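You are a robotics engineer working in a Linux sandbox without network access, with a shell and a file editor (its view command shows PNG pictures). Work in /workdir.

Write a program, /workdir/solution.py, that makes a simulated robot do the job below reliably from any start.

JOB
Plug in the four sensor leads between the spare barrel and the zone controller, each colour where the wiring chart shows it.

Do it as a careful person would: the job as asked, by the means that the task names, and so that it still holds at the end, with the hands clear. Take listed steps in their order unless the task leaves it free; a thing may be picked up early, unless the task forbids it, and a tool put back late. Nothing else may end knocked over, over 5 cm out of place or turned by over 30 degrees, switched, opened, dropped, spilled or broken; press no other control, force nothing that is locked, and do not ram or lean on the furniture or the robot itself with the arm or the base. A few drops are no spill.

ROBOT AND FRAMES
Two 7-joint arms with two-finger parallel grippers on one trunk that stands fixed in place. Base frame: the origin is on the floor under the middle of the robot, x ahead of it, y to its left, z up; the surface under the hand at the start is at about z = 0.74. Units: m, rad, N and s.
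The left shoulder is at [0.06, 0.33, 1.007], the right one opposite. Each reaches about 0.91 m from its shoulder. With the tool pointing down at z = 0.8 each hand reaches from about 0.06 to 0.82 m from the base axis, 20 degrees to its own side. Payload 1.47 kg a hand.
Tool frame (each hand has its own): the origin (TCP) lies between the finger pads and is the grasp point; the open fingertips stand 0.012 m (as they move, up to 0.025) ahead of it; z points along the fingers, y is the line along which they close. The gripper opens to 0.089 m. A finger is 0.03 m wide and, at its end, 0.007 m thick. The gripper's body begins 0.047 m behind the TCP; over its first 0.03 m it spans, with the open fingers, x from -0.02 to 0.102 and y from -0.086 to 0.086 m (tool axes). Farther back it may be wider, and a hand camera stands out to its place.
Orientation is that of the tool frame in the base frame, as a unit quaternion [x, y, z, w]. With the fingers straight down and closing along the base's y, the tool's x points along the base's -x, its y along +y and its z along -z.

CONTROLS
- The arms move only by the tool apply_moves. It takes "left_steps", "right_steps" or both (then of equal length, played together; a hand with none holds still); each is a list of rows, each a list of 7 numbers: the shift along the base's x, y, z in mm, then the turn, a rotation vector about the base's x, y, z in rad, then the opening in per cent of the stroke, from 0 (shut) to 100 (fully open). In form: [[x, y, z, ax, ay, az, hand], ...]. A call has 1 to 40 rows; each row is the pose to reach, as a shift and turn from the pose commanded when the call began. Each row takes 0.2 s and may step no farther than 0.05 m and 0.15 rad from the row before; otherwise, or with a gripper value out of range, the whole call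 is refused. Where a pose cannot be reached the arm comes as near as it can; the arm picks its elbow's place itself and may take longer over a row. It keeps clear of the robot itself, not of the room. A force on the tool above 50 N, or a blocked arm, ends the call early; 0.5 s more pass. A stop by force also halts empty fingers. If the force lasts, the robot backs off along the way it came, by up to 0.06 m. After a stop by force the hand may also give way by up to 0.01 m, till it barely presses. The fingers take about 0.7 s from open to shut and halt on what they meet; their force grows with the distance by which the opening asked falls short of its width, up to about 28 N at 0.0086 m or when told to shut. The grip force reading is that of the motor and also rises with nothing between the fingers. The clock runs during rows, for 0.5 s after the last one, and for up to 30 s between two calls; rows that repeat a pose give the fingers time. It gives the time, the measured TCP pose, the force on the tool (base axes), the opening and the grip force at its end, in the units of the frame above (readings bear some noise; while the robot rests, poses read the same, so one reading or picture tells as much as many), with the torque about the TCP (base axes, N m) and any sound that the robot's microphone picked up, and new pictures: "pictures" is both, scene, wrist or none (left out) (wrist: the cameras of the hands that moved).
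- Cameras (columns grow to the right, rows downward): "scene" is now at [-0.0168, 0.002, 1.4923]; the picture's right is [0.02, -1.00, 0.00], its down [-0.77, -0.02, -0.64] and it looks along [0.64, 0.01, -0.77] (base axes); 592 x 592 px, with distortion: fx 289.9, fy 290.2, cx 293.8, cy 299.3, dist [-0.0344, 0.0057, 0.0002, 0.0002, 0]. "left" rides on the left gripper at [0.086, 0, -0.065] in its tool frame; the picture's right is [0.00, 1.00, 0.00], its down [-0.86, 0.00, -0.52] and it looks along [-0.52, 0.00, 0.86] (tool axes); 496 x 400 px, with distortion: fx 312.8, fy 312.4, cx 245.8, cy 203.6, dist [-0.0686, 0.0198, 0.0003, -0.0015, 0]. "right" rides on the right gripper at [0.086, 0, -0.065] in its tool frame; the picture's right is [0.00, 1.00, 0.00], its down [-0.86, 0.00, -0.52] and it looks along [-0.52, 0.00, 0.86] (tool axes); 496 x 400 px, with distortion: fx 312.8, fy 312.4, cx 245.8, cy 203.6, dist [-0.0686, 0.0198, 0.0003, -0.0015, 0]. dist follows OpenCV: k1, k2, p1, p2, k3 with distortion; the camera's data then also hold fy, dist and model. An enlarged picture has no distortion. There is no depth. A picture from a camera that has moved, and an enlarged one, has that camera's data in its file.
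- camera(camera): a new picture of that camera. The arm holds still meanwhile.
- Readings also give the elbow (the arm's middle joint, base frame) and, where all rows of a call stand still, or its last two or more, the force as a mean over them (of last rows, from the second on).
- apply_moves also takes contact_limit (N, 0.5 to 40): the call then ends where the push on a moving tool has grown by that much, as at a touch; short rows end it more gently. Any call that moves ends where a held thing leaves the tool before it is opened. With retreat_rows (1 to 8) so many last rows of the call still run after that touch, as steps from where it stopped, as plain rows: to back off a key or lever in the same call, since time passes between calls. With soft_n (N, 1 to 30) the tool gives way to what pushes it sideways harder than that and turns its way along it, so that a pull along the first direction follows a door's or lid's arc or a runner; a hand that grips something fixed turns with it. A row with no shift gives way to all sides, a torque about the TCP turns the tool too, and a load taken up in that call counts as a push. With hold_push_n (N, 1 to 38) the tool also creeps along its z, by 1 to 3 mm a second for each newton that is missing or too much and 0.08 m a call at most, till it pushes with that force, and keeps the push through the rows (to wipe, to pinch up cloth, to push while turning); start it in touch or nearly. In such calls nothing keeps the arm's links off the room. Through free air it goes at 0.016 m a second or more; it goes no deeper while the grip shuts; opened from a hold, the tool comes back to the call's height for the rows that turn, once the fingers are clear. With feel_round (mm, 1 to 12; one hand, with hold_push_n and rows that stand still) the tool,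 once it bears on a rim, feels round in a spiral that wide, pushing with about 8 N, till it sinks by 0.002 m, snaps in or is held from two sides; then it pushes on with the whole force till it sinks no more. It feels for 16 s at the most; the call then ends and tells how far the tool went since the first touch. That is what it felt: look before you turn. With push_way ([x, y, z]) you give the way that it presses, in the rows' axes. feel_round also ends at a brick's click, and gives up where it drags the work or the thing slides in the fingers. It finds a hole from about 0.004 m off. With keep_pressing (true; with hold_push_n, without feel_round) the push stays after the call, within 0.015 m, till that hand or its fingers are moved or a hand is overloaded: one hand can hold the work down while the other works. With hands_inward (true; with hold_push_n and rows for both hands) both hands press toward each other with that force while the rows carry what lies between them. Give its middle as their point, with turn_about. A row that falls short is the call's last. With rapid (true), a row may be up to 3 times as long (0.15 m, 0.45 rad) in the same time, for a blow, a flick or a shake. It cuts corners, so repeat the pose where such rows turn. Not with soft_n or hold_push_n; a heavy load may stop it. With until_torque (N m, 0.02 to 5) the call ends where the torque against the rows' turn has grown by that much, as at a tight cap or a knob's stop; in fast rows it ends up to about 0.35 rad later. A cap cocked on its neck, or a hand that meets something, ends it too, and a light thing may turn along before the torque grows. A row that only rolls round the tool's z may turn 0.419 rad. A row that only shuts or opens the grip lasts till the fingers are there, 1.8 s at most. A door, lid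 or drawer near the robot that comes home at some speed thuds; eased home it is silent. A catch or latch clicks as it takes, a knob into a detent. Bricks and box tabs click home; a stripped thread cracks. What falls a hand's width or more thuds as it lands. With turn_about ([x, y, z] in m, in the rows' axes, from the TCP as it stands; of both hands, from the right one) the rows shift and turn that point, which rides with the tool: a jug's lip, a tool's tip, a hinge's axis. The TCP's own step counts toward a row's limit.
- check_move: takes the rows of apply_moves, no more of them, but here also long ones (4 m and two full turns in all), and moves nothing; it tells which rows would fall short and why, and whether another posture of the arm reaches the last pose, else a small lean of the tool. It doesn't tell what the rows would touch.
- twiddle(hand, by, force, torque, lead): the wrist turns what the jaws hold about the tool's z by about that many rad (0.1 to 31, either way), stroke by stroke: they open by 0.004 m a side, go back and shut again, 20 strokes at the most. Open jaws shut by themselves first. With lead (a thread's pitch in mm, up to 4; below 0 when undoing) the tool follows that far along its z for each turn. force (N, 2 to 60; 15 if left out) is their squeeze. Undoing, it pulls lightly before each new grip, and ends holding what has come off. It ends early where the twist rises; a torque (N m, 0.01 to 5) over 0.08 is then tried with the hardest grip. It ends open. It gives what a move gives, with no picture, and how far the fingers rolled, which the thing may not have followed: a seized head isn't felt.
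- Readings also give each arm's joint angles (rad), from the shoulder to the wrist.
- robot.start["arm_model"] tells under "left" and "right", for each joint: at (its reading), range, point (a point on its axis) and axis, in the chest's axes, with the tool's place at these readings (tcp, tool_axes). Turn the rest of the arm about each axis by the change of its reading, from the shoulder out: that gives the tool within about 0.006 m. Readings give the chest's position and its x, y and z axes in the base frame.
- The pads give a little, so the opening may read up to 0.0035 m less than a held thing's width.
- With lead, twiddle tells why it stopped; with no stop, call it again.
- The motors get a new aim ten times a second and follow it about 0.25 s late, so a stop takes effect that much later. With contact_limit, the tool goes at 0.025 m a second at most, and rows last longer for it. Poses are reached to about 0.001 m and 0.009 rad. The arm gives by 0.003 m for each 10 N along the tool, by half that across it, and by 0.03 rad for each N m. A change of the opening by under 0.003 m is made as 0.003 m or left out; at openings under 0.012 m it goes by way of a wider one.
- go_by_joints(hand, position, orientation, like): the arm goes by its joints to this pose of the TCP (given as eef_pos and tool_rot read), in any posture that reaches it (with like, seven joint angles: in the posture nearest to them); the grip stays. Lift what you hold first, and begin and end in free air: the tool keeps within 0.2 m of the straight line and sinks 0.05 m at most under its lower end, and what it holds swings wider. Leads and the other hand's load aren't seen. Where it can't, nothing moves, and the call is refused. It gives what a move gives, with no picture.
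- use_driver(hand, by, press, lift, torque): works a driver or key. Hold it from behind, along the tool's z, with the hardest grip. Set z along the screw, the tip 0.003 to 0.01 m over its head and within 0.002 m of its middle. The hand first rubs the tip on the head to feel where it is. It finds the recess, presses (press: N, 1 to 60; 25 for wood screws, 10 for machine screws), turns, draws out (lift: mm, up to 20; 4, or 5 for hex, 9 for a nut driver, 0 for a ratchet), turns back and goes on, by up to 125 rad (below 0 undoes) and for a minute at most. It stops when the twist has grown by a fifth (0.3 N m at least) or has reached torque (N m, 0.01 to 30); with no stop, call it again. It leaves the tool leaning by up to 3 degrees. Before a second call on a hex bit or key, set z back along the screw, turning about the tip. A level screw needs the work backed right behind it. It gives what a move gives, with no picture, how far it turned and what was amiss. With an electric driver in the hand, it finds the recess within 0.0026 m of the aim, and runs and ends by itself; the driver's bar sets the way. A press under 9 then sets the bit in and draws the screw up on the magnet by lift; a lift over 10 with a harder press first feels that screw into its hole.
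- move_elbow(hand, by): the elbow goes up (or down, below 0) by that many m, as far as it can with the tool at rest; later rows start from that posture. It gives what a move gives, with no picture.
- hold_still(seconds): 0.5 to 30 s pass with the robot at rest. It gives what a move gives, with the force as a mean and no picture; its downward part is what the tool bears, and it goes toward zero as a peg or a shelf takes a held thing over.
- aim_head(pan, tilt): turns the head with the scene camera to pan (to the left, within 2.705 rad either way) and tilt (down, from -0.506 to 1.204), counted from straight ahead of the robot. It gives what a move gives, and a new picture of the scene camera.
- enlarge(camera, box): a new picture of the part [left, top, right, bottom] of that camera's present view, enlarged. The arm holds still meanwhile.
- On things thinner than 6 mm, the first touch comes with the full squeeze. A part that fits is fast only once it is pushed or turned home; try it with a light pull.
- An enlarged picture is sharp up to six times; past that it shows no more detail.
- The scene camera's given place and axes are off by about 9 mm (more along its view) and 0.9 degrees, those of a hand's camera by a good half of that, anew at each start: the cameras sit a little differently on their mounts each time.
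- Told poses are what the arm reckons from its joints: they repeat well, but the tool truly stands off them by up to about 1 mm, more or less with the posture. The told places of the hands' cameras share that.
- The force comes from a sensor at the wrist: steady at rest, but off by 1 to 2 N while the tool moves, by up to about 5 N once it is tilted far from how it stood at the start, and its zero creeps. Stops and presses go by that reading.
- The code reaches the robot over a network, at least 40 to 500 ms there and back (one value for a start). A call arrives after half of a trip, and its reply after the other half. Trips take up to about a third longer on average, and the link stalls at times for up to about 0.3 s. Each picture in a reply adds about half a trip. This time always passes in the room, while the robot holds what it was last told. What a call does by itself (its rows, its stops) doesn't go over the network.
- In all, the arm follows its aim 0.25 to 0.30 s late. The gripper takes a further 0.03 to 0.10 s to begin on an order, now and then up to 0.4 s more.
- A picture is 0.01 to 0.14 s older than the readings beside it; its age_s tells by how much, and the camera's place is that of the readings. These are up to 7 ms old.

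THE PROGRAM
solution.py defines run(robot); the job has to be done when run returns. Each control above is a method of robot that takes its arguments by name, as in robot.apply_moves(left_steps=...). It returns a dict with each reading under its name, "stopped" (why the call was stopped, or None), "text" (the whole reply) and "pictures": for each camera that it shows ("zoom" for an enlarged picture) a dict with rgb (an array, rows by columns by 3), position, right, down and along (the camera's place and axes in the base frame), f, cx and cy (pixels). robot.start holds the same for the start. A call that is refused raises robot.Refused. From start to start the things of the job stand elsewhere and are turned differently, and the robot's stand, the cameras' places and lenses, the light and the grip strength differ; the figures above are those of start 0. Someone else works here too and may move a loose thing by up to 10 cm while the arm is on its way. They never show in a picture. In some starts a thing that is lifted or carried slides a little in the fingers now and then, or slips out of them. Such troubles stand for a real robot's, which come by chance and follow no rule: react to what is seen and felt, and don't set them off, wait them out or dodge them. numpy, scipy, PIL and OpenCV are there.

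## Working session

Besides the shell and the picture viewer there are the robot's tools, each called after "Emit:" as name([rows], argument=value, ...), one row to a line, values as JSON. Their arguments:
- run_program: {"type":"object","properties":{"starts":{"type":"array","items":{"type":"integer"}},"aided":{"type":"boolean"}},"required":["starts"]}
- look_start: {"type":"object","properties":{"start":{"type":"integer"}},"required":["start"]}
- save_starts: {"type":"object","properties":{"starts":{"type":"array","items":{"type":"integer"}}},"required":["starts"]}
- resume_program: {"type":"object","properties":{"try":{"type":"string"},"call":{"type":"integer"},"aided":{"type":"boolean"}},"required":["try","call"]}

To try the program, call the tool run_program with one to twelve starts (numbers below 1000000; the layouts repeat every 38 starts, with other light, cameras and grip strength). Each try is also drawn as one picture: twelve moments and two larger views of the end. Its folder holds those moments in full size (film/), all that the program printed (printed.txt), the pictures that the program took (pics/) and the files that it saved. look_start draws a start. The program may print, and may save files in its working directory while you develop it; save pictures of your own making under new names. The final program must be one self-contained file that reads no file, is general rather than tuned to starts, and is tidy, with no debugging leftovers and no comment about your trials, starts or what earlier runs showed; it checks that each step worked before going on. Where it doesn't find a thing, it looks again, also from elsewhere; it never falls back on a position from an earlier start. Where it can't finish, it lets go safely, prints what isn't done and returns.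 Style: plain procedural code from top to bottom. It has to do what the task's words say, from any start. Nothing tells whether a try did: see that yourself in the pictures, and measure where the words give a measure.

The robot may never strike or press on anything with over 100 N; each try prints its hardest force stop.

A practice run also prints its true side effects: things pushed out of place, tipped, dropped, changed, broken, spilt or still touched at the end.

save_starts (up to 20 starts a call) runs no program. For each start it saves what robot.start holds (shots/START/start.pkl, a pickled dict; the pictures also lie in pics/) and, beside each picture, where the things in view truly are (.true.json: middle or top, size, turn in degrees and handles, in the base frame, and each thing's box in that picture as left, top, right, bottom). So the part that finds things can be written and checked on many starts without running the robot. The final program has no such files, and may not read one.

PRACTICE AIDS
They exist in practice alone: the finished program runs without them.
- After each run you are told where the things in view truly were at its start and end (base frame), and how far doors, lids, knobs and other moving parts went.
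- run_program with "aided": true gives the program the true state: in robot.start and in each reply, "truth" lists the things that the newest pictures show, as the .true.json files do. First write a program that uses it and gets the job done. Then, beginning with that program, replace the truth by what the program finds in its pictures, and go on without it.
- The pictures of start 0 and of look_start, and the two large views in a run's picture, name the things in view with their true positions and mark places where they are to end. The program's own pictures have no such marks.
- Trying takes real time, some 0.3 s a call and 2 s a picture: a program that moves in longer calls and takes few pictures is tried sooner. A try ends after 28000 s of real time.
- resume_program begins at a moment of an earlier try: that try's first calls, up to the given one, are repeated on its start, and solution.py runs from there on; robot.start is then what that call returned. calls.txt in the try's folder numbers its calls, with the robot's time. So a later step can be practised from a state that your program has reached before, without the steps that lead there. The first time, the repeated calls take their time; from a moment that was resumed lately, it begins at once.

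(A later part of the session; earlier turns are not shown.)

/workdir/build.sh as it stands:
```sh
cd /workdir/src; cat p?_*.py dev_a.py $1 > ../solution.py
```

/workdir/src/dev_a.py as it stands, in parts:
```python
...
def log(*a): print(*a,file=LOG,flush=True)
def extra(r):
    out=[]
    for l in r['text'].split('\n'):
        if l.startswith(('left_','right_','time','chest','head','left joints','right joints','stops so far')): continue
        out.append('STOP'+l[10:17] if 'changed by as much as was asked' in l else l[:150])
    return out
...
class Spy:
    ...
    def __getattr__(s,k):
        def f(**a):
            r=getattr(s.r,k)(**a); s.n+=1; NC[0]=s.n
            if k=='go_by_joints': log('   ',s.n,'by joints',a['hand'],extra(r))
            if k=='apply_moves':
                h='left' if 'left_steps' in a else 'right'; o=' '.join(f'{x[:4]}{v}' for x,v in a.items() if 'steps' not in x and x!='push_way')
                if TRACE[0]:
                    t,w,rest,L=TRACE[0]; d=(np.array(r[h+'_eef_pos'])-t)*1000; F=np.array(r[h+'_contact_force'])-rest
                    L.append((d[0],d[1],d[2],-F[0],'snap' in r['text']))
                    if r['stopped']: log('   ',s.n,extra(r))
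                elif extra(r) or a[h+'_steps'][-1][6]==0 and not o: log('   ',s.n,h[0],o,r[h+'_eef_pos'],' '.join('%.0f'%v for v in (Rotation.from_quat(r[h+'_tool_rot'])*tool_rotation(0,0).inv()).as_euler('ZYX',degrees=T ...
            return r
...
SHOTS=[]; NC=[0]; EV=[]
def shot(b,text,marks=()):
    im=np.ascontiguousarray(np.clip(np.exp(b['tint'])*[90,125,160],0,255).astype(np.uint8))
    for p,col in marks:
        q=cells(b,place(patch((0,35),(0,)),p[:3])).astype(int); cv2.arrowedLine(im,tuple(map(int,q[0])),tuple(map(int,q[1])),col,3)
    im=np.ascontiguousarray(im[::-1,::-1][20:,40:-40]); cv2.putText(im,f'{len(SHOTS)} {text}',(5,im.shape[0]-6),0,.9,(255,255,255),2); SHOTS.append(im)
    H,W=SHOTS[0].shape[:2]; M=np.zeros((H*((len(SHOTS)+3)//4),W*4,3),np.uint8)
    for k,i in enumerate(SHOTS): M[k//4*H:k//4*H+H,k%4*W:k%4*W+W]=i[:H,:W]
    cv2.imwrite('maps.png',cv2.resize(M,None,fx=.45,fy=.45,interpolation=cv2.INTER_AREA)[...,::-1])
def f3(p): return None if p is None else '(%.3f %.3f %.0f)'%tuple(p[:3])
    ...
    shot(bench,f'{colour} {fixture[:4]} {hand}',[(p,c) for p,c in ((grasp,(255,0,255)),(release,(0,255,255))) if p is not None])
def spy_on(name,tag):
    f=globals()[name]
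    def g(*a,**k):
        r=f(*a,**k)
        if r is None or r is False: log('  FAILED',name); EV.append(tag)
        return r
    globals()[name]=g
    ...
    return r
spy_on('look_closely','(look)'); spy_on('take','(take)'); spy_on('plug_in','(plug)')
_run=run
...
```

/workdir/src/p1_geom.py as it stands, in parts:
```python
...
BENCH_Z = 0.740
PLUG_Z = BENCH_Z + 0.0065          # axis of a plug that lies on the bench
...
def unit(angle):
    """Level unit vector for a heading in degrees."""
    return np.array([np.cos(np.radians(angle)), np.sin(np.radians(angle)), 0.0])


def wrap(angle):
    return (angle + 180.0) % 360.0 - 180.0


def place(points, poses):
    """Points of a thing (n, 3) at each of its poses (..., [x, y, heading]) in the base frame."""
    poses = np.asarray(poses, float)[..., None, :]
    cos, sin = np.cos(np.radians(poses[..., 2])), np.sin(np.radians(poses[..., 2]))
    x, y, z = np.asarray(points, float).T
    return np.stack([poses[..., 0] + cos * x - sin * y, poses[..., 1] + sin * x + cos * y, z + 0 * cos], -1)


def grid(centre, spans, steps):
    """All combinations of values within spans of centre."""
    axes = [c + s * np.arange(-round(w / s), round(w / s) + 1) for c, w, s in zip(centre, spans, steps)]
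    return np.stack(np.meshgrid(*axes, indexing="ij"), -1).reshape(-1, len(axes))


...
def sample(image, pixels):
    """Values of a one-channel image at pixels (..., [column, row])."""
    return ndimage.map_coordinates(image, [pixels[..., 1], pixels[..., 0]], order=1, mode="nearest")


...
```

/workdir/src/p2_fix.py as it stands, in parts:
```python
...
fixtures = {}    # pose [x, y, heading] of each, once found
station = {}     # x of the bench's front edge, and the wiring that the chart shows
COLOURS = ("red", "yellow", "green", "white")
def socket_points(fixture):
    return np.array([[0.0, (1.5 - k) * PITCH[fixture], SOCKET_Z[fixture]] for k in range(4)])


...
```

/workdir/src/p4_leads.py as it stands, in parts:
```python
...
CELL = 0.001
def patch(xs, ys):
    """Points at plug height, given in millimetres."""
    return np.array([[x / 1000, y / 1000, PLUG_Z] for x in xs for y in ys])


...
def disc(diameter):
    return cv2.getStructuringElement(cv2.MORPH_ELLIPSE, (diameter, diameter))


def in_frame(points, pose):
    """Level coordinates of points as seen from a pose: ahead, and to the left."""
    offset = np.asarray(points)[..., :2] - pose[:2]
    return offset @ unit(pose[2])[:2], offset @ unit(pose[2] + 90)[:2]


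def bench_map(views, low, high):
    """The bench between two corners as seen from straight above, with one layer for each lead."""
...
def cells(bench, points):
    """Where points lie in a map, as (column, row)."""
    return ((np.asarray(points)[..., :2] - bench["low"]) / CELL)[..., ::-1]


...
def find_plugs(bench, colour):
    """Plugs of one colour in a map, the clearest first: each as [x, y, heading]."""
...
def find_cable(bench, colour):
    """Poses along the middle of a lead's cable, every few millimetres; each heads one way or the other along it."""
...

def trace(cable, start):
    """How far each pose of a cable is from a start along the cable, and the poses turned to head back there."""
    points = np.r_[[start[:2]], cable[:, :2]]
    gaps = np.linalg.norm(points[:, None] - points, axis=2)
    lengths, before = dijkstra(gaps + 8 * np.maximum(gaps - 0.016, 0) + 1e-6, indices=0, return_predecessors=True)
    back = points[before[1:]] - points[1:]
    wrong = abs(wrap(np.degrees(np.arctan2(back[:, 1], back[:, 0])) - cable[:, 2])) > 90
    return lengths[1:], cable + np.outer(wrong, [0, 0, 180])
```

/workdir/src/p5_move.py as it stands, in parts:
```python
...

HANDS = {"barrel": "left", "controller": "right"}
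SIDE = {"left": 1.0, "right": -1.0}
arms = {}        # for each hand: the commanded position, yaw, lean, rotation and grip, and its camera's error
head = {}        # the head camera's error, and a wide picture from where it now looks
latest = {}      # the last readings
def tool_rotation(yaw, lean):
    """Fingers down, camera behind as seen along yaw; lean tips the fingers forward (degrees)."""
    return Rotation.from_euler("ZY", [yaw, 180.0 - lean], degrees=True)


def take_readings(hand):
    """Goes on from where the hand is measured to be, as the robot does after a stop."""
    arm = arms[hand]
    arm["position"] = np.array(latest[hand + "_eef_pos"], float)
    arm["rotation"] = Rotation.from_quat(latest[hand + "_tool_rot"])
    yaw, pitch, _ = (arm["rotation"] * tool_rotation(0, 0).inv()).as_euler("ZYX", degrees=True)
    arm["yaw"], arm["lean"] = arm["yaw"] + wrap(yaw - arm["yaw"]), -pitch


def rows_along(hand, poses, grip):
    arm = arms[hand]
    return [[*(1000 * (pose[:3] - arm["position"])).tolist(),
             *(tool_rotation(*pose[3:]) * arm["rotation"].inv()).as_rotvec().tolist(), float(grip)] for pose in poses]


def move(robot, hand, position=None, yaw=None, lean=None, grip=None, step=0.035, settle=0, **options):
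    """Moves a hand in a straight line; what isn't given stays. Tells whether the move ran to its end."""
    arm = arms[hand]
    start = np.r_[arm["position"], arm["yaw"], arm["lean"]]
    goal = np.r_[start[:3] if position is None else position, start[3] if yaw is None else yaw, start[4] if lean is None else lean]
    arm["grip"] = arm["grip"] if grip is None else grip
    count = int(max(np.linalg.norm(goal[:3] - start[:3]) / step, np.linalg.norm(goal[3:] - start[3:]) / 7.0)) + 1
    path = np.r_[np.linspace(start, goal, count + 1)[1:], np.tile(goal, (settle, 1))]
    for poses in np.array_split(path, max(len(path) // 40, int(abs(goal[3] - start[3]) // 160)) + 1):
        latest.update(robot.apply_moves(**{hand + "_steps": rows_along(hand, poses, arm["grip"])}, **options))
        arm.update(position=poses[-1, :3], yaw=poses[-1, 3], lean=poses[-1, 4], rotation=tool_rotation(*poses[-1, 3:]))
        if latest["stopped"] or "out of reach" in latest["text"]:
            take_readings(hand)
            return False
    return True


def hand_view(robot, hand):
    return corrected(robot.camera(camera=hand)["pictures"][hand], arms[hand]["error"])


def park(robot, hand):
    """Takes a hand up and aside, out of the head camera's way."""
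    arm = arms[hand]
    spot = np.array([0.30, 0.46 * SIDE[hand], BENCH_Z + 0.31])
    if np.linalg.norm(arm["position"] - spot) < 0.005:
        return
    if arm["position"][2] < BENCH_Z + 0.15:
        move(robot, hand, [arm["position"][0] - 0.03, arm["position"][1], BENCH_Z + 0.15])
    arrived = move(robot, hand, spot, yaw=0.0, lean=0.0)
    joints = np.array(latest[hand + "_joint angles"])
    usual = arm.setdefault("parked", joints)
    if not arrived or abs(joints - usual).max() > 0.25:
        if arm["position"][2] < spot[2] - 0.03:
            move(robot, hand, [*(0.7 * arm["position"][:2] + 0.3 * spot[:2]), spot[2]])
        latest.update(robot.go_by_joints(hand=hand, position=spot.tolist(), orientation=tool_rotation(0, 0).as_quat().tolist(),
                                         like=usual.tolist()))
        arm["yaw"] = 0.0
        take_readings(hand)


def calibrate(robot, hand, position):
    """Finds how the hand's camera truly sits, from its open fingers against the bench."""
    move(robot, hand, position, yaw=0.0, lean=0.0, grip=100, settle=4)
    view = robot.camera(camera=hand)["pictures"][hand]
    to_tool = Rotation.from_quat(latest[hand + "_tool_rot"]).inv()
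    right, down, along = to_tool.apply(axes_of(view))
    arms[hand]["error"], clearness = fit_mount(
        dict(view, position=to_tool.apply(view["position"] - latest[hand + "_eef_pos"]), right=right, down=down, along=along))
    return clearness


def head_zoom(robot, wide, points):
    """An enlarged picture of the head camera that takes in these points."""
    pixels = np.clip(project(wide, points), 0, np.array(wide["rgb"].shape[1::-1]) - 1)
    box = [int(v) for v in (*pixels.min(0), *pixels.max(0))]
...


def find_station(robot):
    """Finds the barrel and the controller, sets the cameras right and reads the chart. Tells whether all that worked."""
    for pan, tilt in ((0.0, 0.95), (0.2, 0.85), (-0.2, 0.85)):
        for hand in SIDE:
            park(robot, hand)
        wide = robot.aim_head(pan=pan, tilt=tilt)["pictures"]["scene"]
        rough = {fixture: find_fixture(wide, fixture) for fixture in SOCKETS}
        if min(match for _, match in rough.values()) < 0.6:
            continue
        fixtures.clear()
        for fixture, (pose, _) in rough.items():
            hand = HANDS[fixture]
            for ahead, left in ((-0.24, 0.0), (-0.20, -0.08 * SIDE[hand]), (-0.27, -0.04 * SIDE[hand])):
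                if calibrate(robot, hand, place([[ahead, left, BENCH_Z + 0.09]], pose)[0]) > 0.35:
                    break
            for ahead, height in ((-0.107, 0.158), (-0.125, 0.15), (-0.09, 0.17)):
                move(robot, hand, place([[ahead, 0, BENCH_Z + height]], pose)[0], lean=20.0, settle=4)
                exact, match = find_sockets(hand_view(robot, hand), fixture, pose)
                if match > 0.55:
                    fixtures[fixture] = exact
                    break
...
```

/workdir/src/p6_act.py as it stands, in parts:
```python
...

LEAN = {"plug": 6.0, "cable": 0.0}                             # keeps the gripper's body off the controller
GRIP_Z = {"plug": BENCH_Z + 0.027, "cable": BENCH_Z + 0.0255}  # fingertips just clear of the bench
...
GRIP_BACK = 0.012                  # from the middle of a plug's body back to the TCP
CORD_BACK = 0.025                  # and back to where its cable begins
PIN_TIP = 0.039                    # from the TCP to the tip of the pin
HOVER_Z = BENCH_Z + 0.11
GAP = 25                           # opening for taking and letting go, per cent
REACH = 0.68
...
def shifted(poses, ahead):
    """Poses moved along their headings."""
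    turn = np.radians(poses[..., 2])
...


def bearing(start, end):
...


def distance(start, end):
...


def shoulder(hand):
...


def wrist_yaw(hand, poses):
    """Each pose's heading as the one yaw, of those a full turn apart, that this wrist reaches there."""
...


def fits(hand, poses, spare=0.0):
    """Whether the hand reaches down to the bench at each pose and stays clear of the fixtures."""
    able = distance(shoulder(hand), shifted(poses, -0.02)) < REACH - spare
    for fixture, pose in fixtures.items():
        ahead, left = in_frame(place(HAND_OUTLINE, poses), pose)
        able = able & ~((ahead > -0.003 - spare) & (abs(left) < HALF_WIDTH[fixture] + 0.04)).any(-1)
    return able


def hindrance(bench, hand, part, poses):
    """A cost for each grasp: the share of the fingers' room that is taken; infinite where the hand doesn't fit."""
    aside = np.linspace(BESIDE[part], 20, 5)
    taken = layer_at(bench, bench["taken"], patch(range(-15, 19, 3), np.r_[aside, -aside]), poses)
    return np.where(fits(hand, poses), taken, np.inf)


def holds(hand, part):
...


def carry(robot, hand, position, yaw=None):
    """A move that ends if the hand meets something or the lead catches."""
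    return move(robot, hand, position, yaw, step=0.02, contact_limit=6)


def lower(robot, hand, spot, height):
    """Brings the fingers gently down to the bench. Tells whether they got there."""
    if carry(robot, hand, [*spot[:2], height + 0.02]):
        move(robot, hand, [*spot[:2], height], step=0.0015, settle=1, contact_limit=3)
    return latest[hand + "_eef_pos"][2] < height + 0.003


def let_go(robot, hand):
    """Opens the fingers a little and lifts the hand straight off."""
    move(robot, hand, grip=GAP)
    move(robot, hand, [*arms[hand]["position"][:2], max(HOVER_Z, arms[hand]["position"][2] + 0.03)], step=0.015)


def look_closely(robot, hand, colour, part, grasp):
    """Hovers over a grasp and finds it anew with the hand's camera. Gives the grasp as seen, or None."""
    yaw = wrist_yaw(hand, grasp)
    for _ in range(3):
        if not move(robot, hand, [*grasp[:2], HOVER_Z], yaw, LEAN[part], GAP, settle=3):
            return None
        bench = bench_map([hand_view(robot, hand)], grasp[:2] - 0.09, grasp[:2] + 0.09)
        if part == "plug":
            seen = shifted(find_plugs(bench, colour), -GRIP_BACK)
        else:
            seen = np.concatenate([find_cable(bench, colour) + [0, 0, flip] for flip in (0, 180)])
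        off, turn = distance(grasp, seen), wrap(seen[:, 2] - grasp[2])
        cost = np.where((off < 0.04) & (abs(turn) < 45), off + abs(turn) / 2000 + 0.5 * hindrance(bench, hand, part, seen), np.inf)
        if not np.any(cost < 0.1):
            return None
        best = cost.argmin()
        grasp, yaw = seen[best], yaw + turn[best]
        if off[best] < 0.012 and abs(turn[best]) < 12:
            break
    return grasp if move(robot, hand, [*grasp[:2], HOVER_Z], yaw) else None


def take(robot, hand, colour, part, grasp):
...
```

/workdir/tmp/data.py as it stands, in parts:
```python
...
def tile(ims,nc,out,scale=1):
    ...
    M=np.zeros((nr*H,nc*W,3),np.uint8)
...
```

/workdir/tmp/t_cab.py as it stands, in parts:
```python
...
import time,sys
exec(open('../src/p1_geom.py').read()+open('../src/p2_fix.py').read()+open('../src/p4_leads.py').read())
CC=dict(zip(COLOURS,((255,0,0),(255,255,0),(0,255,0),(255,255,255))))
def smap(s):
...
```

```bash
cd /workdir; cp -r src tmp/src_ctx3
python - <<'E'
s=open('src/p5_move.py').read()
i=s.index('def take_readings'); j=s.index('def hand_view')
s=s[:i]+'''def take_readings(hand):
    """Goes on from where the hand is measured to be, as the robot does after a stop."""
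    arm = arms[hand]
    arm["rotation"] = Rotation.from_quat(latest[hand + "_tool_rot"])
    yaw, pitch, _ = (arm["rotation"] * tool_rotation(0, 0).inv()).as_euler("ZYX", degrees=True)
    arm["pose"] = np.r_[latest[hand + "_eef_pos"], arm["pose"][3] + wrap(yaw - arm["pose"][3]), -pitch]


def rows_along(hand, poses):
    arm = arms[hand]
    return [[*(1000 * (pose[:3] - arm["pose"][:3])).tolist(),
             *(tool_rotation(*pose[3:]) * arm["rotation"].inv()).as_rotvec().tolist(), float(arm["grip"])] for pose in poses]


def move_hands(robot, goals, step=0.035, settle=0, pushing=False, **options):
    """Moves hands in straight lines to their goals, each [x, y, z, yaw, lean]. Tells whether the move ran to its end."""
    starts = np.array([arms[hand]["pose"] for hand in goals])
    ways = np.array(list(goals.values())) - starts
    count = int(max(np.linalg.norm(ways[:, :3], axis=1).max() / step, np.linalg.norm(ways[:, 3:], axis=1).max() / 7.0)) + 1
    shares = np.r_[np.linspace(0, 1, count + 1)[1:], np.ones(settle)]
    for part in np.array_split(shares, max(len(shares) // 40, int(abs(ways[:, 3]).max() // 160)) + 1):
        paths = {hand: start + np.outer(part, way) for hand, start, way in zip(goals, starts, ways)}
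        latest.update(robot.apply_moves(**{hand + "_steps": rows_along(hand, path) for hand, path in paths.items()}, **options))
        cut_short = bool(latest["stopped"]) or "out of reach" in latest["text"]
        for hand, path in paths.items():
            arms[hand].update(pose=path[-1], rotation=tool_rotation(*path[-1, 3:]))
            if cut_short or (not pushing and np.linalg.norm(latest[hand + "_eef_pos"] - path[-1, :3]) > 0.002):
                take_readings(hand)
        if cut_short:
            return False
    return True


def move(robot, hand, position=None, yaw=None, lean=None, grip=None, **options):
    """Moves one hand; what isn't given stays."""
    arm = arms[hand]
    arm["grip"] = arm["grip"] if grip is None else grip
    goal = [old if new is None else new for old, new in zip((arm["pose"][:3], *arm["pose"][3:]), (position, yaw, lean))]
    return move_hands(robot, {hand: np.hstack(goal)}, **options)


'''+s[j:]
i=s.index('def park'); j=s.index('def calibrate')
s=s[:i]+'''def park(robot):
    """Takes the hands up and aside, out of the head camera's way."""
    spots = {hand: np.array([0.30, 0.46 * side, BENCH_Z + 0.31, 0, 0]) for hand, side in SIDE.items()}
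    away = {hand: spot for hand, spot in spots.items() if np.linalg.norm(arms[hand]["pose"][:3] - spot[:3]) > 0.005}
    if not away:
        return
    move_hands(robot, {hand: np.r_[0.75 * arms[hand]["pose"][:2] + 0.25 * spot[:2], max(arms[hand]["pose"][2], BENCH_Z + 0.19),
                                   arms[hand]["pose"][3:]] for hand, spot in away.items()})
    move_hands(robot, away)
    for hand, spot in away.items():
        joints = np.array(latest[hand + "_joint angles"])
        usual = arms[hand].setdefault("parked", joints)
        if np.linalg.norm(arms[hand]["pose"][:3] - spot[:3]) > 0.005 or abs(joints - usual).max() > 0.25:
            move(robot, hand, [*arms[hand]["pose"][:2], spot[2]])
            latest.update(robot.go_by_joints(hand=hand, position=spot[:3].tolist(), orientation=tool_rotation(0, 0).as_quat().tolist(),
                                             like=usual.tolist()))
            arms[hand]["pose"] = spot
            take_readings(hand)


'''+s[j:]
s=s.replace('''        for hand in SIDE:
            park(robot, hand)
''','''        park(robot)
''').replace("            park(robot, hand)\n","            park(robot)\n")
s=s.replace("arms = {}        # for each hand: the commanded position, yaw, lean, rotation and grip, and its camera's error","arms = {}        # for each hand: the commanded pose [x, y, z, yaw, lean], rotation and grip, and its camera's error")
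open('src/p5_move.py','w').write(s)

s=open('src/p6_act.py').read()
i=s.index('def carry(robot')
s=s[:i]+'''def carry(robot, hand, position, yaw=None):
    """A move that ends if the hand meets something or the lead catches."""
    return move(robot, hand, position, yaw, step=0.02, contact_limit=6)


def lower(robot, hand, spot, height):
    """Brings the fingers gently down to the bench. Tells whether they got there."""
    if carry(robot, hand, [*spot[:2], height + 0.016]):
        move(robot, hand, [*spot[:2], height], step=0.002, settle=1, contact_limit=3)
    return latest[hand + "_eef_pos"][2] < height + 0.003


def let_go(robot, hand):
    """Opens the fingers a little and lifts the hand straight off."""
    move(robot, hand, grip=GAP)
    move(robot, hand, [*arms[hand]["pose"][:2], max(HOVER_Z, arms[hand]["pose"][2] + 0.04)], step=0.015)


def look_closely(robot, hand, colour, part, grasp):
    """Hovers over a grasp and finds it anew with the hand's camera. Gives the grasp as seen, or None."""
    yaw = wrist_yaw(hand, grasp)
    for _ in range(3):
        if not move(robot, hand, [*grasp[:2], HOVER_Z], yaw, LEAN[part], GAP, settle=3):
            return None
        bench = bench_map([hand_view(robot, hand)], grasp[:2] - 0.09, grasp[:2] + 0.09)
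        if part == "plug":
            seen = shifted(find_plugs(bench, colour), -GRIP_BACK)
        else:
            seen = np.concatenate([find_cable(bench, colour) + [0, 0, flip] for flip in (0, 180)])
        off, turn = distance(grasp, seen), wrap(seen[:, 2] - grasp[2])
        cost = np.where((off < 0.03) & (abs(turn) < 45), off + abs(turn) / 2000 + 0.5 * hindrance(bench, hand, part, seen), np.inf)
        if not np.any(cost < 0.1):
            return None
        best = cost.argmin()
        grasp, yaw = seen[best], yaw + turn[best]
        if off[best] < 0.012 and abs(turn[best]) < 12:
            break
    return grasp if move(robot, hand, [*grasp[:2], HOVER_Z], yaw) else None


def take(robot, hand, colour, part, grasp):
    """Grips a lead's plug or cable and lifts it a little. Tells whether that worked."""
    grasp = look_closely(robot, hand, colour, part, grasp)
    if grasp is None:
        return False
    if lower(robot, hand, grasp, GRIP_Z[part]):
        move(robot, hand, grip=0)
        arms[hand]["gripped"] = np.r_[grasp[:2], latest[hand + "_eef_pos"][2], arms[hand]["pose"][3]]
        if holds(hand, part) and carry(robot, hand, [*grasp[:2], HOVER_Z if part == "plug" else GRIP_Z[part] + 0.03]) and holds(hand, part):
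            return True
        lower(robot, hand, grasp, GRIP_Z[part] + 0.003)
    let_go(robot, hand)
    return False


def lay_down(robot, hand, part, spot, yaw=None):
    """Lays what the hand holds on the bench, at a spot or as near to it as the hand gets."""
    if holds(hand, part):
        if not (carry(robot, hand, [*arms[hand]["pose"][:2], max(HOVER_Z, arms[hand]["pose"][2])]) and carry(robot, hand, [*spot[:2], HOVER_Z], yaw)):
            spot = arms[hand]["pose"]
        lower(robot, hand, spot, GRIP_Z[part] + 0.003)
    let_go(robot, hand)


def lay_anew(robot, hand, top, release):
    """Lifts the held cable till its ends hang free under top, and draws it down to release so that they trail behind."""
    yaw = wrist_yaw(hand, release)
    if carry(robot, hand, top, yaw) and holds(hand, "cable"):
        low = np.r_[release[:2], GRIP_Z["cable"] + 0.04]
        move(robot, hand, top + [0.6, 0.6, 0.4] * (low - top), step=0.012)
        move(robot, hand, low, step=0.012)
        lower(robot, hand, release, GRIP_Z["cable"] + 0.003)
        let_go(robot, hand)
    else:
        lay_down(robot, hand, "cable", arms[hand]["gripped"], arms[hand]["gripped"][3])


def force_on(hand):
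    return np.array(latest[hand + "_contact_force"], float)


def press(robot, hand, touch, way, rest):
    """Pushes the held plug ahead in small steps and gives way to side forces, so that the pin doesn't jam.
    Tells whether it snapped in; gives up where the pin bears on the rim or the push gets too hard."""
    since_snap = int("snap" in latest["text"])
    for _ in range(30):
        force = force_on(hand) - rest
        push, depth = -force @ way, (latest[hand + "_eef_pos"] - touch) @ way
        if since_snap > 2 or push > (10 if depth < 0.004 and not since_snap else 30) or depth > 0.022:
            break
        if not move(robot, hand, arms[hand]["pose"][:3] + 0.002 * way + 0.0003 * (force + push * way), settle=2, pushing=True):
            break
        since_snap += bool(since_snap) or "snap" in latest["text"]
    move(robot, hand, latest[hand + "_eef_pos"], step=0.005, settle=1, pushing=True)
    return since_snap > 0


def socket_front(hand, colour):
    """Where the TCP is when the held plug's pin just touches its socket, and the socket's heading."""
    fixture = FIXTURES[hand]
    pose = fixtures[fixture]
    socket = place(socket_points(fixture), pose)[station["wiring"][colour][fixture]]
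    return socket - PIN_TIP * unit(pose[2]) + [0, 0, arms[hand]["gripped"][2] - PLUG_Z], pose[2]


def carry_plugs(robot, goals):
    return move_hands(robot, goals, step=0.02, contact_limit=6) and all(holds(hand, "plug") for hand in goals)


def bring_to_sockets(robot, hands, colour):
    """Carries the held plugs to just before their sockets. Two hands first part sideways, then finish turning."""
    fronts = {hand: socket_front(hand, colour) for hand in hands}
    middle = np.mean([touch for touch, _ in fronts.values()], 0)
    clear = {hand: np.array([middle[0] - 0.11, middle[1] + 0.15 * SIDE[hand] * (len(hands) - 1), HOVER_Z, fronts[hand][1], LEAN["plug"]])
             for hand in hands}
    legs = [{hand: arms[hand]["pose"] + [0.2, 1, 1, 0.35, 1] * (clear[hand] - arms[hand]["pose"]) for hand in hands}, clear]
    for back, rise in ((0.04, 0.03), (0.015, 0.0)):
        legs.append({hand: np.r_[touch - back * unit(heading) + [0, 0, rise], heading, LEAN["plug"]] for hand, (touch, heading) in fronts.items()})
    for k, goals in enumerate(legs):
        if not carry_plugs(robot, goals):
            return False
        in_hand(robot, hands, colour, k)
    return True


def plug_in(robot, hand, colour):
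    """Pushes the held plug home, feeling for the hole if need be. Tells whether it went home; it is still held then."""
    touch, heading = socket_front(hand, colour)
    way = unit(heading)
    for radius in (0, 5, 9):
        move(robot, hand, touch - 0.009 * way, heading, LEAN["plug"], step=0.003, settle=3)
        if not holds(hand, "plug"):
            return False
        rest = force_on(hand)
        move(robot, hand, touch + 0.003 * way, step=0.0015, settle=2, contact_limit=3, pushing=True)
        if radius:
            latest.update(robot.apply_moves(**{hand + "_steps": [[0.0] * 7] * 2}, hold_push_n=9, feel_round=radius, push_way=way.tolist()))
            take_readings(hand)
        if press(robot, hand, touch, way, rest):
            return True
    move(robot, hand, touch - 0.02 * way, heading, LEAN["plug"], step=0.003)
    return False


'''
s=s.replace('''    able = distance(shoulder(hand), shifted(poses, -0.02)) < REACH - spare
''','''    able = reaches(hand, poses, spare)
''').replace('''def fits(hand''','''def reaches(hand, poses, spare=0.0):
    return (distance(shoulder(hand), shifted(poses, -0.02)) < REACH - spare) & (distance(shoulder(hand), poses) > 0.25 + spare)


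def fits(hand''').replace('''def hindrance(bench, hand, part, poses):''','''def hindrance(bench, hand, part, poses, spare=0.0):''').replace("np.where(fits(hand, poses), taken","np.where(fits(hand, poses, spare), taken")
open('src/p6_act.py','w').write(s)
s=open('src/p5_move.py').read()
s=s.replace('''HANDS = {"barrel": "left", "controller": "right"}
''','''FIXTURES = {"left": "barrel", "right": "controller"}     # which hand serves which
''').replace('''        for fixture, (pose, _) in rough.items():
            hand = HANDS[fixture]
''','''        for hand, fixture in FIXTURES.items():
            pose = rough[fixture][0]
''')
open('src/p5_move.py','w').write(s)
s=open('src/p4_leads.py').read()
i=s.index('def trace')
s=s[:i]+'''def trace(cable, starts):
    """How far each pose of a cable is from the nearest of the starts, along the cable."""
    points = np.r_[starts[:, :2], cable[:, :2]]
    gaps = np.linalg.norm(points[:, None] - points, axis=2)
    return dijkstra(gaps + 4 * np.maximum(gaps - 0.016, 0) + 1e-6, indices=range(len(starts)), min_only=True)[len(starts):]


'''
open('src/p4_leads.py','w').write(s)
E
cat > src/p7_plan.py <<'E'
# ---------------------------------------------------------------- deciding what to do next
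# Costs are in metres of travel, or what is taken to be as bad.

CABLE_LENGTH = 0.50
plugged = set()      # (colour, hand) for each plug that is home
setbacks = []        # (hand, grasp) for each grasp that led to nothing


def survey(robot):
    """Takes the hands out of the way and maps the bench with the head camera."""
    park(robot)
    face = max(pose[0] for pose in fixtures.values())
    low, high = (station["edge"] - 0.03, fixtures["controller"][1] - 0.30), (face + 0.05, fixtures["barrel"][1] + 0.33)
    halves = np.linspace(low[1], high[1], 3)
    views = [head_zoom(robot, head["wide"], [[x, y, PLUG_Z] for x in (low[0], high[0]) for y in (a - 0.01, b + 0.01)])
             for a, b in zip(halves, halves[1:])]
    return bench_map(views, low, high)


def seated_pose(colour, hand):
    """Pose of a lead's plug when it is home in the fixture that this hand serves."""
    fixture = FIXTURES[hand]
    pose = fixtures[fixture]
    return shifted(np.r_[place(socket_points(fixture), pose)[station["wiring"][colour][fixture], :2], pose[2]], -0.013)


def grasp_cost(bench, hand, part, poses):
    cost = 4 * np.maximum(hindrance(bench, hand, part, poses, 0.003) - 0.01, 0)
    for tried_hand, tried in setbacks:
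        cost = cost + 0.15 * (tried_hand == hand) * (distance(tried, poses) < 0.02) * (abs(wrap(tried[2] - poses[..., 2])) < 30)
    return cost


def loop_cost(left, right):
    """A cost if the cable ends in a loop when the left hand takes the one plug and the right hand the other."""
    chord = bearing(left, right)
    turning = wrap(chord - left[..., 2] - 180) + wrap(right[..., 2] - chord)
    return 0.6 * (abs(turning + wrist_yaw("left", left) - wrist_yaw("right", right) - 180) > 180)


def arm_outline(hand, poses):
    """Points along the middle of a gripper and its forearm, seen from above."""
    toward_shoulder = np.concatenate([poses[..., :2], bearing(poses, shoulder(hand))[..., None]], -1)
    return np.stack([shifted(poses, -0.055)] + [shifted(toward_shoulder, length) for length in (0.0, 0.06, 0.12, 0.18, 0.24)], -2)


def plan_pair(bench, plugs):
    """The best way to get one plug into each hand: (cost, [(hand, grasp), (hand, grasp)], where the first hand waits)."""
    best = np.inf, None, None
    for grasps in (shifted(plugs, -GRIP_BACK), shifted(plugs[::-1], -GRIP_BACK)):
        pairs = list(zip(SIDE, grasps))
        cost = loop_cost(*grasps) + 3 * sum(grasp_cost(bench, hand, "plug", grasp) for hand, grasp in pairs)
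        for (first, grasp), (second, other) in (pairs, pairs[::-1]):
            spots = grid(grasp, (0.26, 0.26, 0), (0.01, 0.01, 1))
            ahead, left = in_frame(spots, grasp)
            toward_other = left * np.sign(in_frame(other, grasp)[1])
            gap = distance(arm_outline(first, spots)[:, :, None], arm_outline(second, other)).min((1, 2))
            able = (reaches(first, spots, 0.02) & (gap > 0.16) & (distance(spots, other) < 0.36)
                    & (spots[:, 0] > station["edge"] + 0.01) & (spots[:, 0] < fixtures["controller"][0] - 0.05))
            total = np.where(able, cost + 0.3 * distance(grasp, spots) + 0.8 * np.maximum(ahead, 0) + 2 * np.maximum(toward_other, 0), np.inf)
            if total.min() < best[0]:
                best = total.min(), [(first, grasp), (second, other)], spots[total.argmin()]
    return best


def room_map(bench, colour):
    """For each cell, how far it is to the nearest thing other than this lead."""
    own = cv2.dilate(np.uint8(bench[colour] > 0.25), disc(11))
    for plug in find_plugs(bench, colour):
        cv2.circle(own, tuple(int(v) for v in cells(bench, plug)), 32, 1, -1)
    others = np.max([bench[other] for other in COLOURS if other != colour], 0) > 0.4
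    taken = cv2.morphologyEx(np.uint8((bench["taken"] > 0.5) & (own == 0)), cv2.MORPH_OPEN, disc(3)) | others
    return cv2.distanceTransform(np.uint8(taken == 0), cv2.DIST_L2, 3) * CELL


def landing_cost(bench, room, hands, spots):
    """What speaks against a plug coming to lie at each of these poses, for these hands to take."""
    clear = sample(room, cells(bench, place(patch((-50, -25, 0, 25), (0,)), spots))).min(-1)
    cost = 6 * np.maximum(0.06 - clear, 0) + 4 * np.maximum(station["edge"] + 0.08 - spots[:, 0], 0)
    for hand in hands:
        cost = cost + sum(0.1 * ~fits(hand, spots, spare) for spare in (0.01, 0.02, 0.03, 0.04, 0.05))
    return cost


def cable_grasps(bench, cable, cost):
    """For each hand and each way round, the best grasp of a cable whose poses have these costs: (cost, hand, grasp, index)."""
    for hand in SIDE:
        for flip in (0, 180):
            grasps = cable + [0, 0, flip]
            total = cost + grasp_cost(bench, hand, "cable", grasps)
            yield total.min(), hand, grasps[total.argmin()], total.argmin()


def release_cost(bench, room, hand, grasp, releases):
    turn = abs(wrist_yaw(hand, releases) - wrist_yaw(hand, grasp))
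    middle = (fixtures["barrel"] + fixtures["controller"]) / 2
    able = fits(hand, releases, 0.01) & (releases[:, 0] > station["edge"] + 0.03) & (abs(releases[:, 1] - middle[1] - 0.05) < 0.4)
    return np.where(able, turn / 600 + 4 * np.maximum(0.03 - sample(room, cells(bench, releases)), 0), np.inf)


def plan_laying(bench, colour, plugs):
    """The best way to lift a loose lead by its middle and lay it anew: (cost, hand, grasp, top, release)."""
    cable, room, best = find_cable(bench, colour), room_map(bench, colour), (np.inf,)
    if len(cable) < 5:
        return best
    lengths = trace(cable, shifted(plugs, -CORD_BACK)) if len(plugs) else CABLE_LENGTH / 2 - distance(np.median(cable, 0), cable)
    for cost, hand, grasp, index in cable_grasps(bench, cable, np.where(lengths > 0.02, abs(lengths - CABLE_LENGTH / 2), np.inf)):
        axis = bearing(grasp, plugs.mean(0)) if len(plugs) else grasp[2] + 90
        releases = grid(grasp, (0.24, 0.24, 60), (0.015, 0.015, 10))
        trails = releases + [0, 0, axis - grasp[2]]
        stagger = min(abs(lengths[index] - CABLE_LENGTH / 2), 0.05)
        total = cost + 0.5 * distance(grasp, releases) + release_cost(bench, room, hand, grasp, releases) + sum(
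            0.5 * landing_cost(bench, room, SIDE, shifted(trails, CABLE_LENGTH / 2 + CORD_BACK + extra)) for extra in (-stagger, stagger))
        total[~reaches(hand, shifted(trails, 0.3))] = np.inf
        if total.min() < best[0]:
            top = np.r_[shifted(trails[total.argmin()], 0.3)[:2], BENCH_Z + 0.35]
            best = total.min(), hand, grasp, top, releases[total.argmin()]
    return best


def plug_both(robot, colour, pairs, spot):
    """Takes a lead's plugs, one in each hand, and plugs them in."""
    (first, grasp), (second, other) = pairs
    if not take(robot, first, colour, "plug", grasp):
        setbacks.append(pairs[0])
    elif not (carry_plugs(robot, {first: np.r_[spot[:2], arms[first]["pose"][2:]]}) and take(robot, second, colour, "plug", other)):
        setbacks.append(pairs[1])
        if arms[second]["pose"][2] < BENCH_Z + 0.2:
            move(robot, second, [*(0.5 * arms[second]["pose"][:2] + [0.15, 0.23 * SIDE[second]]), BENCH_Z + 0.2])
        lay_down(robot, first, "plug", arms[first]["gripped"])
    else:
        plug_held(robot, [first, second], colour)


def plug_held(robot, hands, colour):
    """Plugs in what the hands hold; what doesn't go in is laid back on the bench."""
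    going = bring_to_sockets(robot, hands, colour)
    for hand in hands:
        going = going and plug_in(robot, hand, colour)
        if going:
            plugged.add((colour, hand))
            let_go(robot, hand)
        else:
            lay_down(robot, hand, "plug", [fixtures["controller"][0] - 0.15, arms[hand]["pose"][1]])


def advance(robot, bench, colour):
    """Does the one thing that best brings a lead on. Tells whether there was any."""
    wanting = [hand for hand in SIDE if (colour, hand) not in plugged]
    plugs = find_plugs(bench, colour)[:len(wanting)]
    if len(wanting) == 2:
        pairing = plan_pair(bench, plugs) if len(plugs) == 2 else (np.inf,)
        laying = plan_laying(bench, colour, plugs) if pairing[0] > 0.3 else (np.inf,)
        note(bench, colour, pairing, laying)
        if pairing[0] < laying[0] + 0.25:
            plug_both(robot, colour, *pairing[1:])
        elif laying[0] == np.inf:
            return False
        elif take(robot, laying[1], colour, "cable", laying[2]):
            lay_anew(robot, laying[1], *laying[3:])
        else:
            setbacks.append(laying[1:3])
        return True
    return False


def next_leads(bench, waiting):
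    """The leads in the order to go on with: one that is half done, then those that will hang over least of the others."""
    def covers(colour):
        left, right = [seated_pose(colour, hand) for hand in SIDE]
        x, y = np.concatenate([np.zeros((0, 3))] + [cables[other] for other in waiting if other != colour]).T[:2]
        return np.sum((x > left[0] - 0.13) & (y < left[1]) & (y > right[1]))

    cables = {colour: find_cable(bench, colour) for colour in waiting}
    return sorted(waiting, key=lambda colour: (not any((colour, hand) in plugged for hand in SIDE), covers(colour)))


def run(robot):
    latest.update(robot.start)
    head["error"] = np.zeros(6)
    for hand in SIDE:
        arms[hand] = {"pose": np.zeros(5), "grip": 100, "error": np.zeros(6)}
        take_readings(hand)
    if not find_station(robot):
        print("Not done: the barrel, the controller or the wiring chart wasn't found; no lead is plugged in.")
        return
    for _ in range(STEPS):
        bench = survey(robot)
        waiting = [colour for colour in COLOURS if any((colour, hand) not in plugged for hand in SIDE)]
        if not any(advance(robot, bench, colour) for colour in next_leads(bench, waiting)):
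            break


STEPS = 18
E
cat > tmp/t_plan.py <<'E'
from t_cab import *
exec(open('../src/p5_move.py').read()+open('../src/p6_act.py').read()+open('../src/p7_plan.py').read())
station['wiring']={'red': {'barrel': 0, 'controller': 1}, 'yellow': {'barrel': 1, 'controller': 0}, 'green': {'barrel': 2, 'controller': 3}, 'white': {'barrel': 3, 'controller': 2}}
ims=[]
def arrow(p,col,n=30):
    q=cells(b,place(patch((0,n),(0,)),p[:3])).astype(int); cv2.arrowedLine(im,tuple(map(int,q[0])),tuple(map(int,q[1])),col,3)
def note(bench,colour,P,L):
    if P[0]<L[0]+.25:
        print(colour[0],'P%.2f'%P[0],P[1][0][0][0],end='; '); arrow(P[2],CC[colour]); cv2.line(im,*[tuple(map(int,cells(b,p))) for p in (P[2],P[1][0][1])],CC[colour],1)
    elif L[0]<np.inf:
        print(colour[0],'P%.2f L%.2f'%(P[0],L[0]),L[1][0],end='; '); arrow(L[2],(255,0,255)); arrow(L[4],(0,255,255)); cv2.line(im,*[tuple(map(int,cells(b,p))) for p in (L[3],L[4])],(0,255,255),2)
    else: print(colour[0],'NONE',end='; ')
def take(*a): return False
for s in sys.argv[1:]:
    b=smap(int(s)); im=np.ascontiguousarray(np.clip(np.exp(b['tint'])*[90,125,160],0,255).astype(np.uint8))
    t=time.time(); o=next_leads(b,COLOURS)
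    for k in o: setbacks.clear(); advance(None,b,k)
    im=np.ascontiguousarray(im[::-1,::-1][20:,20:-40]); cv2.putText(im,s,(5,im.shape[0]-6),0,1.1,(255,0,0),2); ims.append(im); print('%.1fs'%(time.time()-t))
tile(ims,4,'a.png',.46)
E
cd tmp; python t_plan.py $(seq 0 23)
```

```text
0 0.332 | w P0.04 r; y P0.06 r; g NONE; r P0.05 l; 1.2s
1 0.334 | w Pinf L0.05 r; y P0.06 r; r P0.17 r; g P0.05 l; 1.5s
2 0.324 | w Pinf L0.08 r; y P0.06 r; g P0.04 l; r P0.96 L0.29 l; 2.5s
3 0.32 | w Pinf L0.06 r; y P0.19 l; g Pinf L0.26 l; r P0.11 l; 2.6s
4 0.332 | w P0.04 r; y P0.05 r; r P0.04 l; g P0.65 L0.20 l; 1.4s
5 0.338 | w Pinf L0.06 r; y P0.10 r; g Pinf L0.13 l; r P0.13 r; 2.4s
6 0.334 | g Pinf L0.17 l; w P0.64 L0.04 l; y P2.73 L0.15 l; r Pinf L0.29 l; 4.4s
7 0.326 | g NONE; w P0.68 L0.13 r; y P0.07 l; r P0.12 r; 2.8s
8 0.33 | w P0.05 r; y P0.05 l; g P0.66 L0.28 l; r P0.12 r; 1.4s
9 0.324 | w Pinf L0.10 r; y P0.06 r; g Pinf L0.12 l; r P0.10 l; 2.4s
10 0.326 | w Pinf L0.05 r; g P0.04 l; y P0.06 r; r P0.15 r; 1.3s
11 0.312 | w Pinf L0.44 r; y P0.04 l; g P0.04 l; r P0.10 r; 1.4s
12 0.34 | w Pinf L0.06 r; y P0.04 l; r P0.05 r; g P0.04 l; 1.4s
13 0.32 | w P0.06 r; y P0.15 l; r P0.14 r; g P0.04 l; 0.3s
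14 0.328 | w Pinf L0.05 l; y P0.16 l; g Pinf L0.33 l; r P0.04 r; 2.4s
15 0.324 | w Pinf L0.20 r; g Pinf L0.23 l; y P0.04 l; r P0.05 r; 2.5s
16 0.334 | w Pinf L0.04 r; y P0.05 r; r P2.04 L0.20 l; g P0.05 l; 2.4s
17 0.34 | w P0.64 L0.19 l; g P0.19 l; r P0.04 r; y P1.10 L0.32 r; 2.6s
18 0.344 | w Pinf L0.05 r; g Pinf L0.22 l; y P0.04 l; r P0.06 l; 2.6s
19 0.328 | w P0.06 r; y P0.11 l; g Pinf L0.20 l; r P0.04 r; 1.5s
20 0.332 | w Pinf L0.05 r; g Pinf L0.22 l; y P0.10 l; r P0.17 r; 2.3s
21 0.324 | w P0.06 r; g Pinf L0.36 l; y P0.24 r; r P0.15 l; 1.4s
22 0.338 | w Pinf L0.13 r; g Pinf L0.12 l; y P0.04 l; r P3.21 L0.24 l; 3.3s
23 0.322 | w P0.07 r; g P0.04 l; y P0.76 L0.37 r; r P0.14 r; 1.4s
```

View /workdir/tmp/a.png

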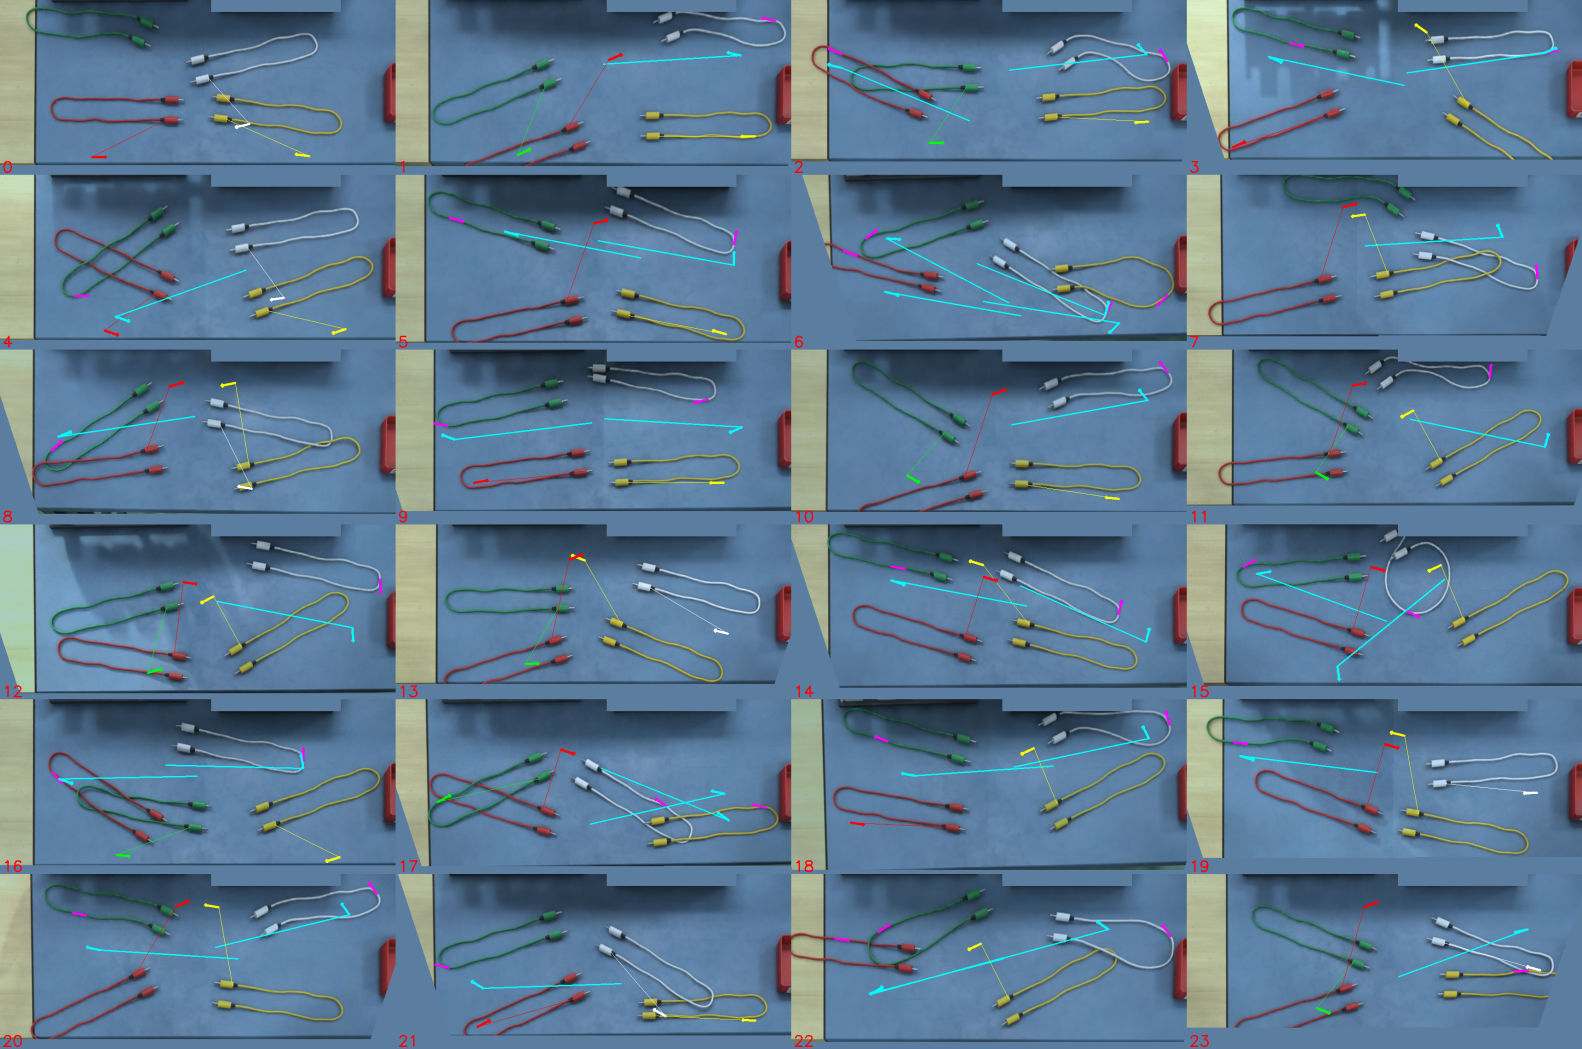

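```bash
cd /workdir; python - <<'E'
s=open('src/p7_plan.py').read()
s=s.replace("return np.sum((x > left[0] - 0.13) & (y < left[1]) & (y > right[1]))","return np.sum((x > left[0] - 0.15) & (y < left[1]) & (y > right[1])) - 100 * np.max(cables[colour][:, 0], initial=0)")
open('src/p7_plan.py','w').write(s)
s=open('src/dev_a.py').read()
i=s.index('def note'); j=s.index('def spy_on')
s=s[:i]+'''def note(bench,colour,P,L):
    if P[0]<L[0]+.25:
        log(len(SHOTS),'call',NC[0],colour,'PAIR %.2f/%.2f'%(P[0],L[0]),*[h+f3(g) for h,g in P[1]],f3(P[2])); EV.append(colour[0]+'P')
        shot(bench,f'{colour} pair {P[1][0][0]}',[(g,(255,0,255)) for h,g in P[1]]+([] if P[2] is None else [(P[2],(0,255,255))]))
    elif L[0]<np.inf:
        log(len(SHOTS),'call',NC[0],colour,'LAY %.2f/%.2f'%(P[0],L[0]),L[1],f3(L[2]),f3(L[3]),f3(L[4])); EV.append(colour[0]+'L')
        shot(bench,f'{colour} lay {L[1]}',[(L[2],(255,0,255)),(L[4],(0,255,255)),(np.r_[L[3][:2],bearing(L[4],L[3])],(255,128,0))])
    else: log('call',NC[0],colour,'NONE'); EV.append(colour[0]+'0')
HELD=[]
def in_hand(robot,hands,colour,k):
    if k in (1,3):
        for h in hands:
            r=robot.camera(camera=h)
            HELD.append(dict(k=k,hand=h,colour=colour,view=r['pictures'][h],err=arms[h]['error'],pos=latest[h+'_eef_pos'],rot=latest[h+'_tool_rot'],gz=arms[h]['gripped'][2],truth=[t for t in r.get('truth',[]) if t['name']==colour+' sensor plug']))
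        pickle.dump(HELD,open('held.pkl','wb'))
'''+s[j:]
s=s.replace("spy_on('plug_in','(plug)')","spy_on('plug_in','(plug)'); spy_on('carry_plugs','(carry)'); spy_on('lower','(low)')")
s=s.replace("h='left' if 'left_steps' in a else 'right'; o=","h='left' if 'left_steps' in a else 'right'; two='+r'+str(r['right_eef_pos'])+str(r['right_opening']) if len([x for x in a if 'steps' in x])>1 else ''; o=").replace("'o',r[h+'_opening'],*extra(r))","'o',r[h+'_opening'],two,*extra(r))").replace("l[:150]","l[:200]")
open('src/dev_a.py','w').write(s)
E
./build.sh; python -c "import ast;ast.parse(open('solution.py').read())"; python -m pyflakes solution.py 2>/dev/null | head
```

```text
(no output)
```

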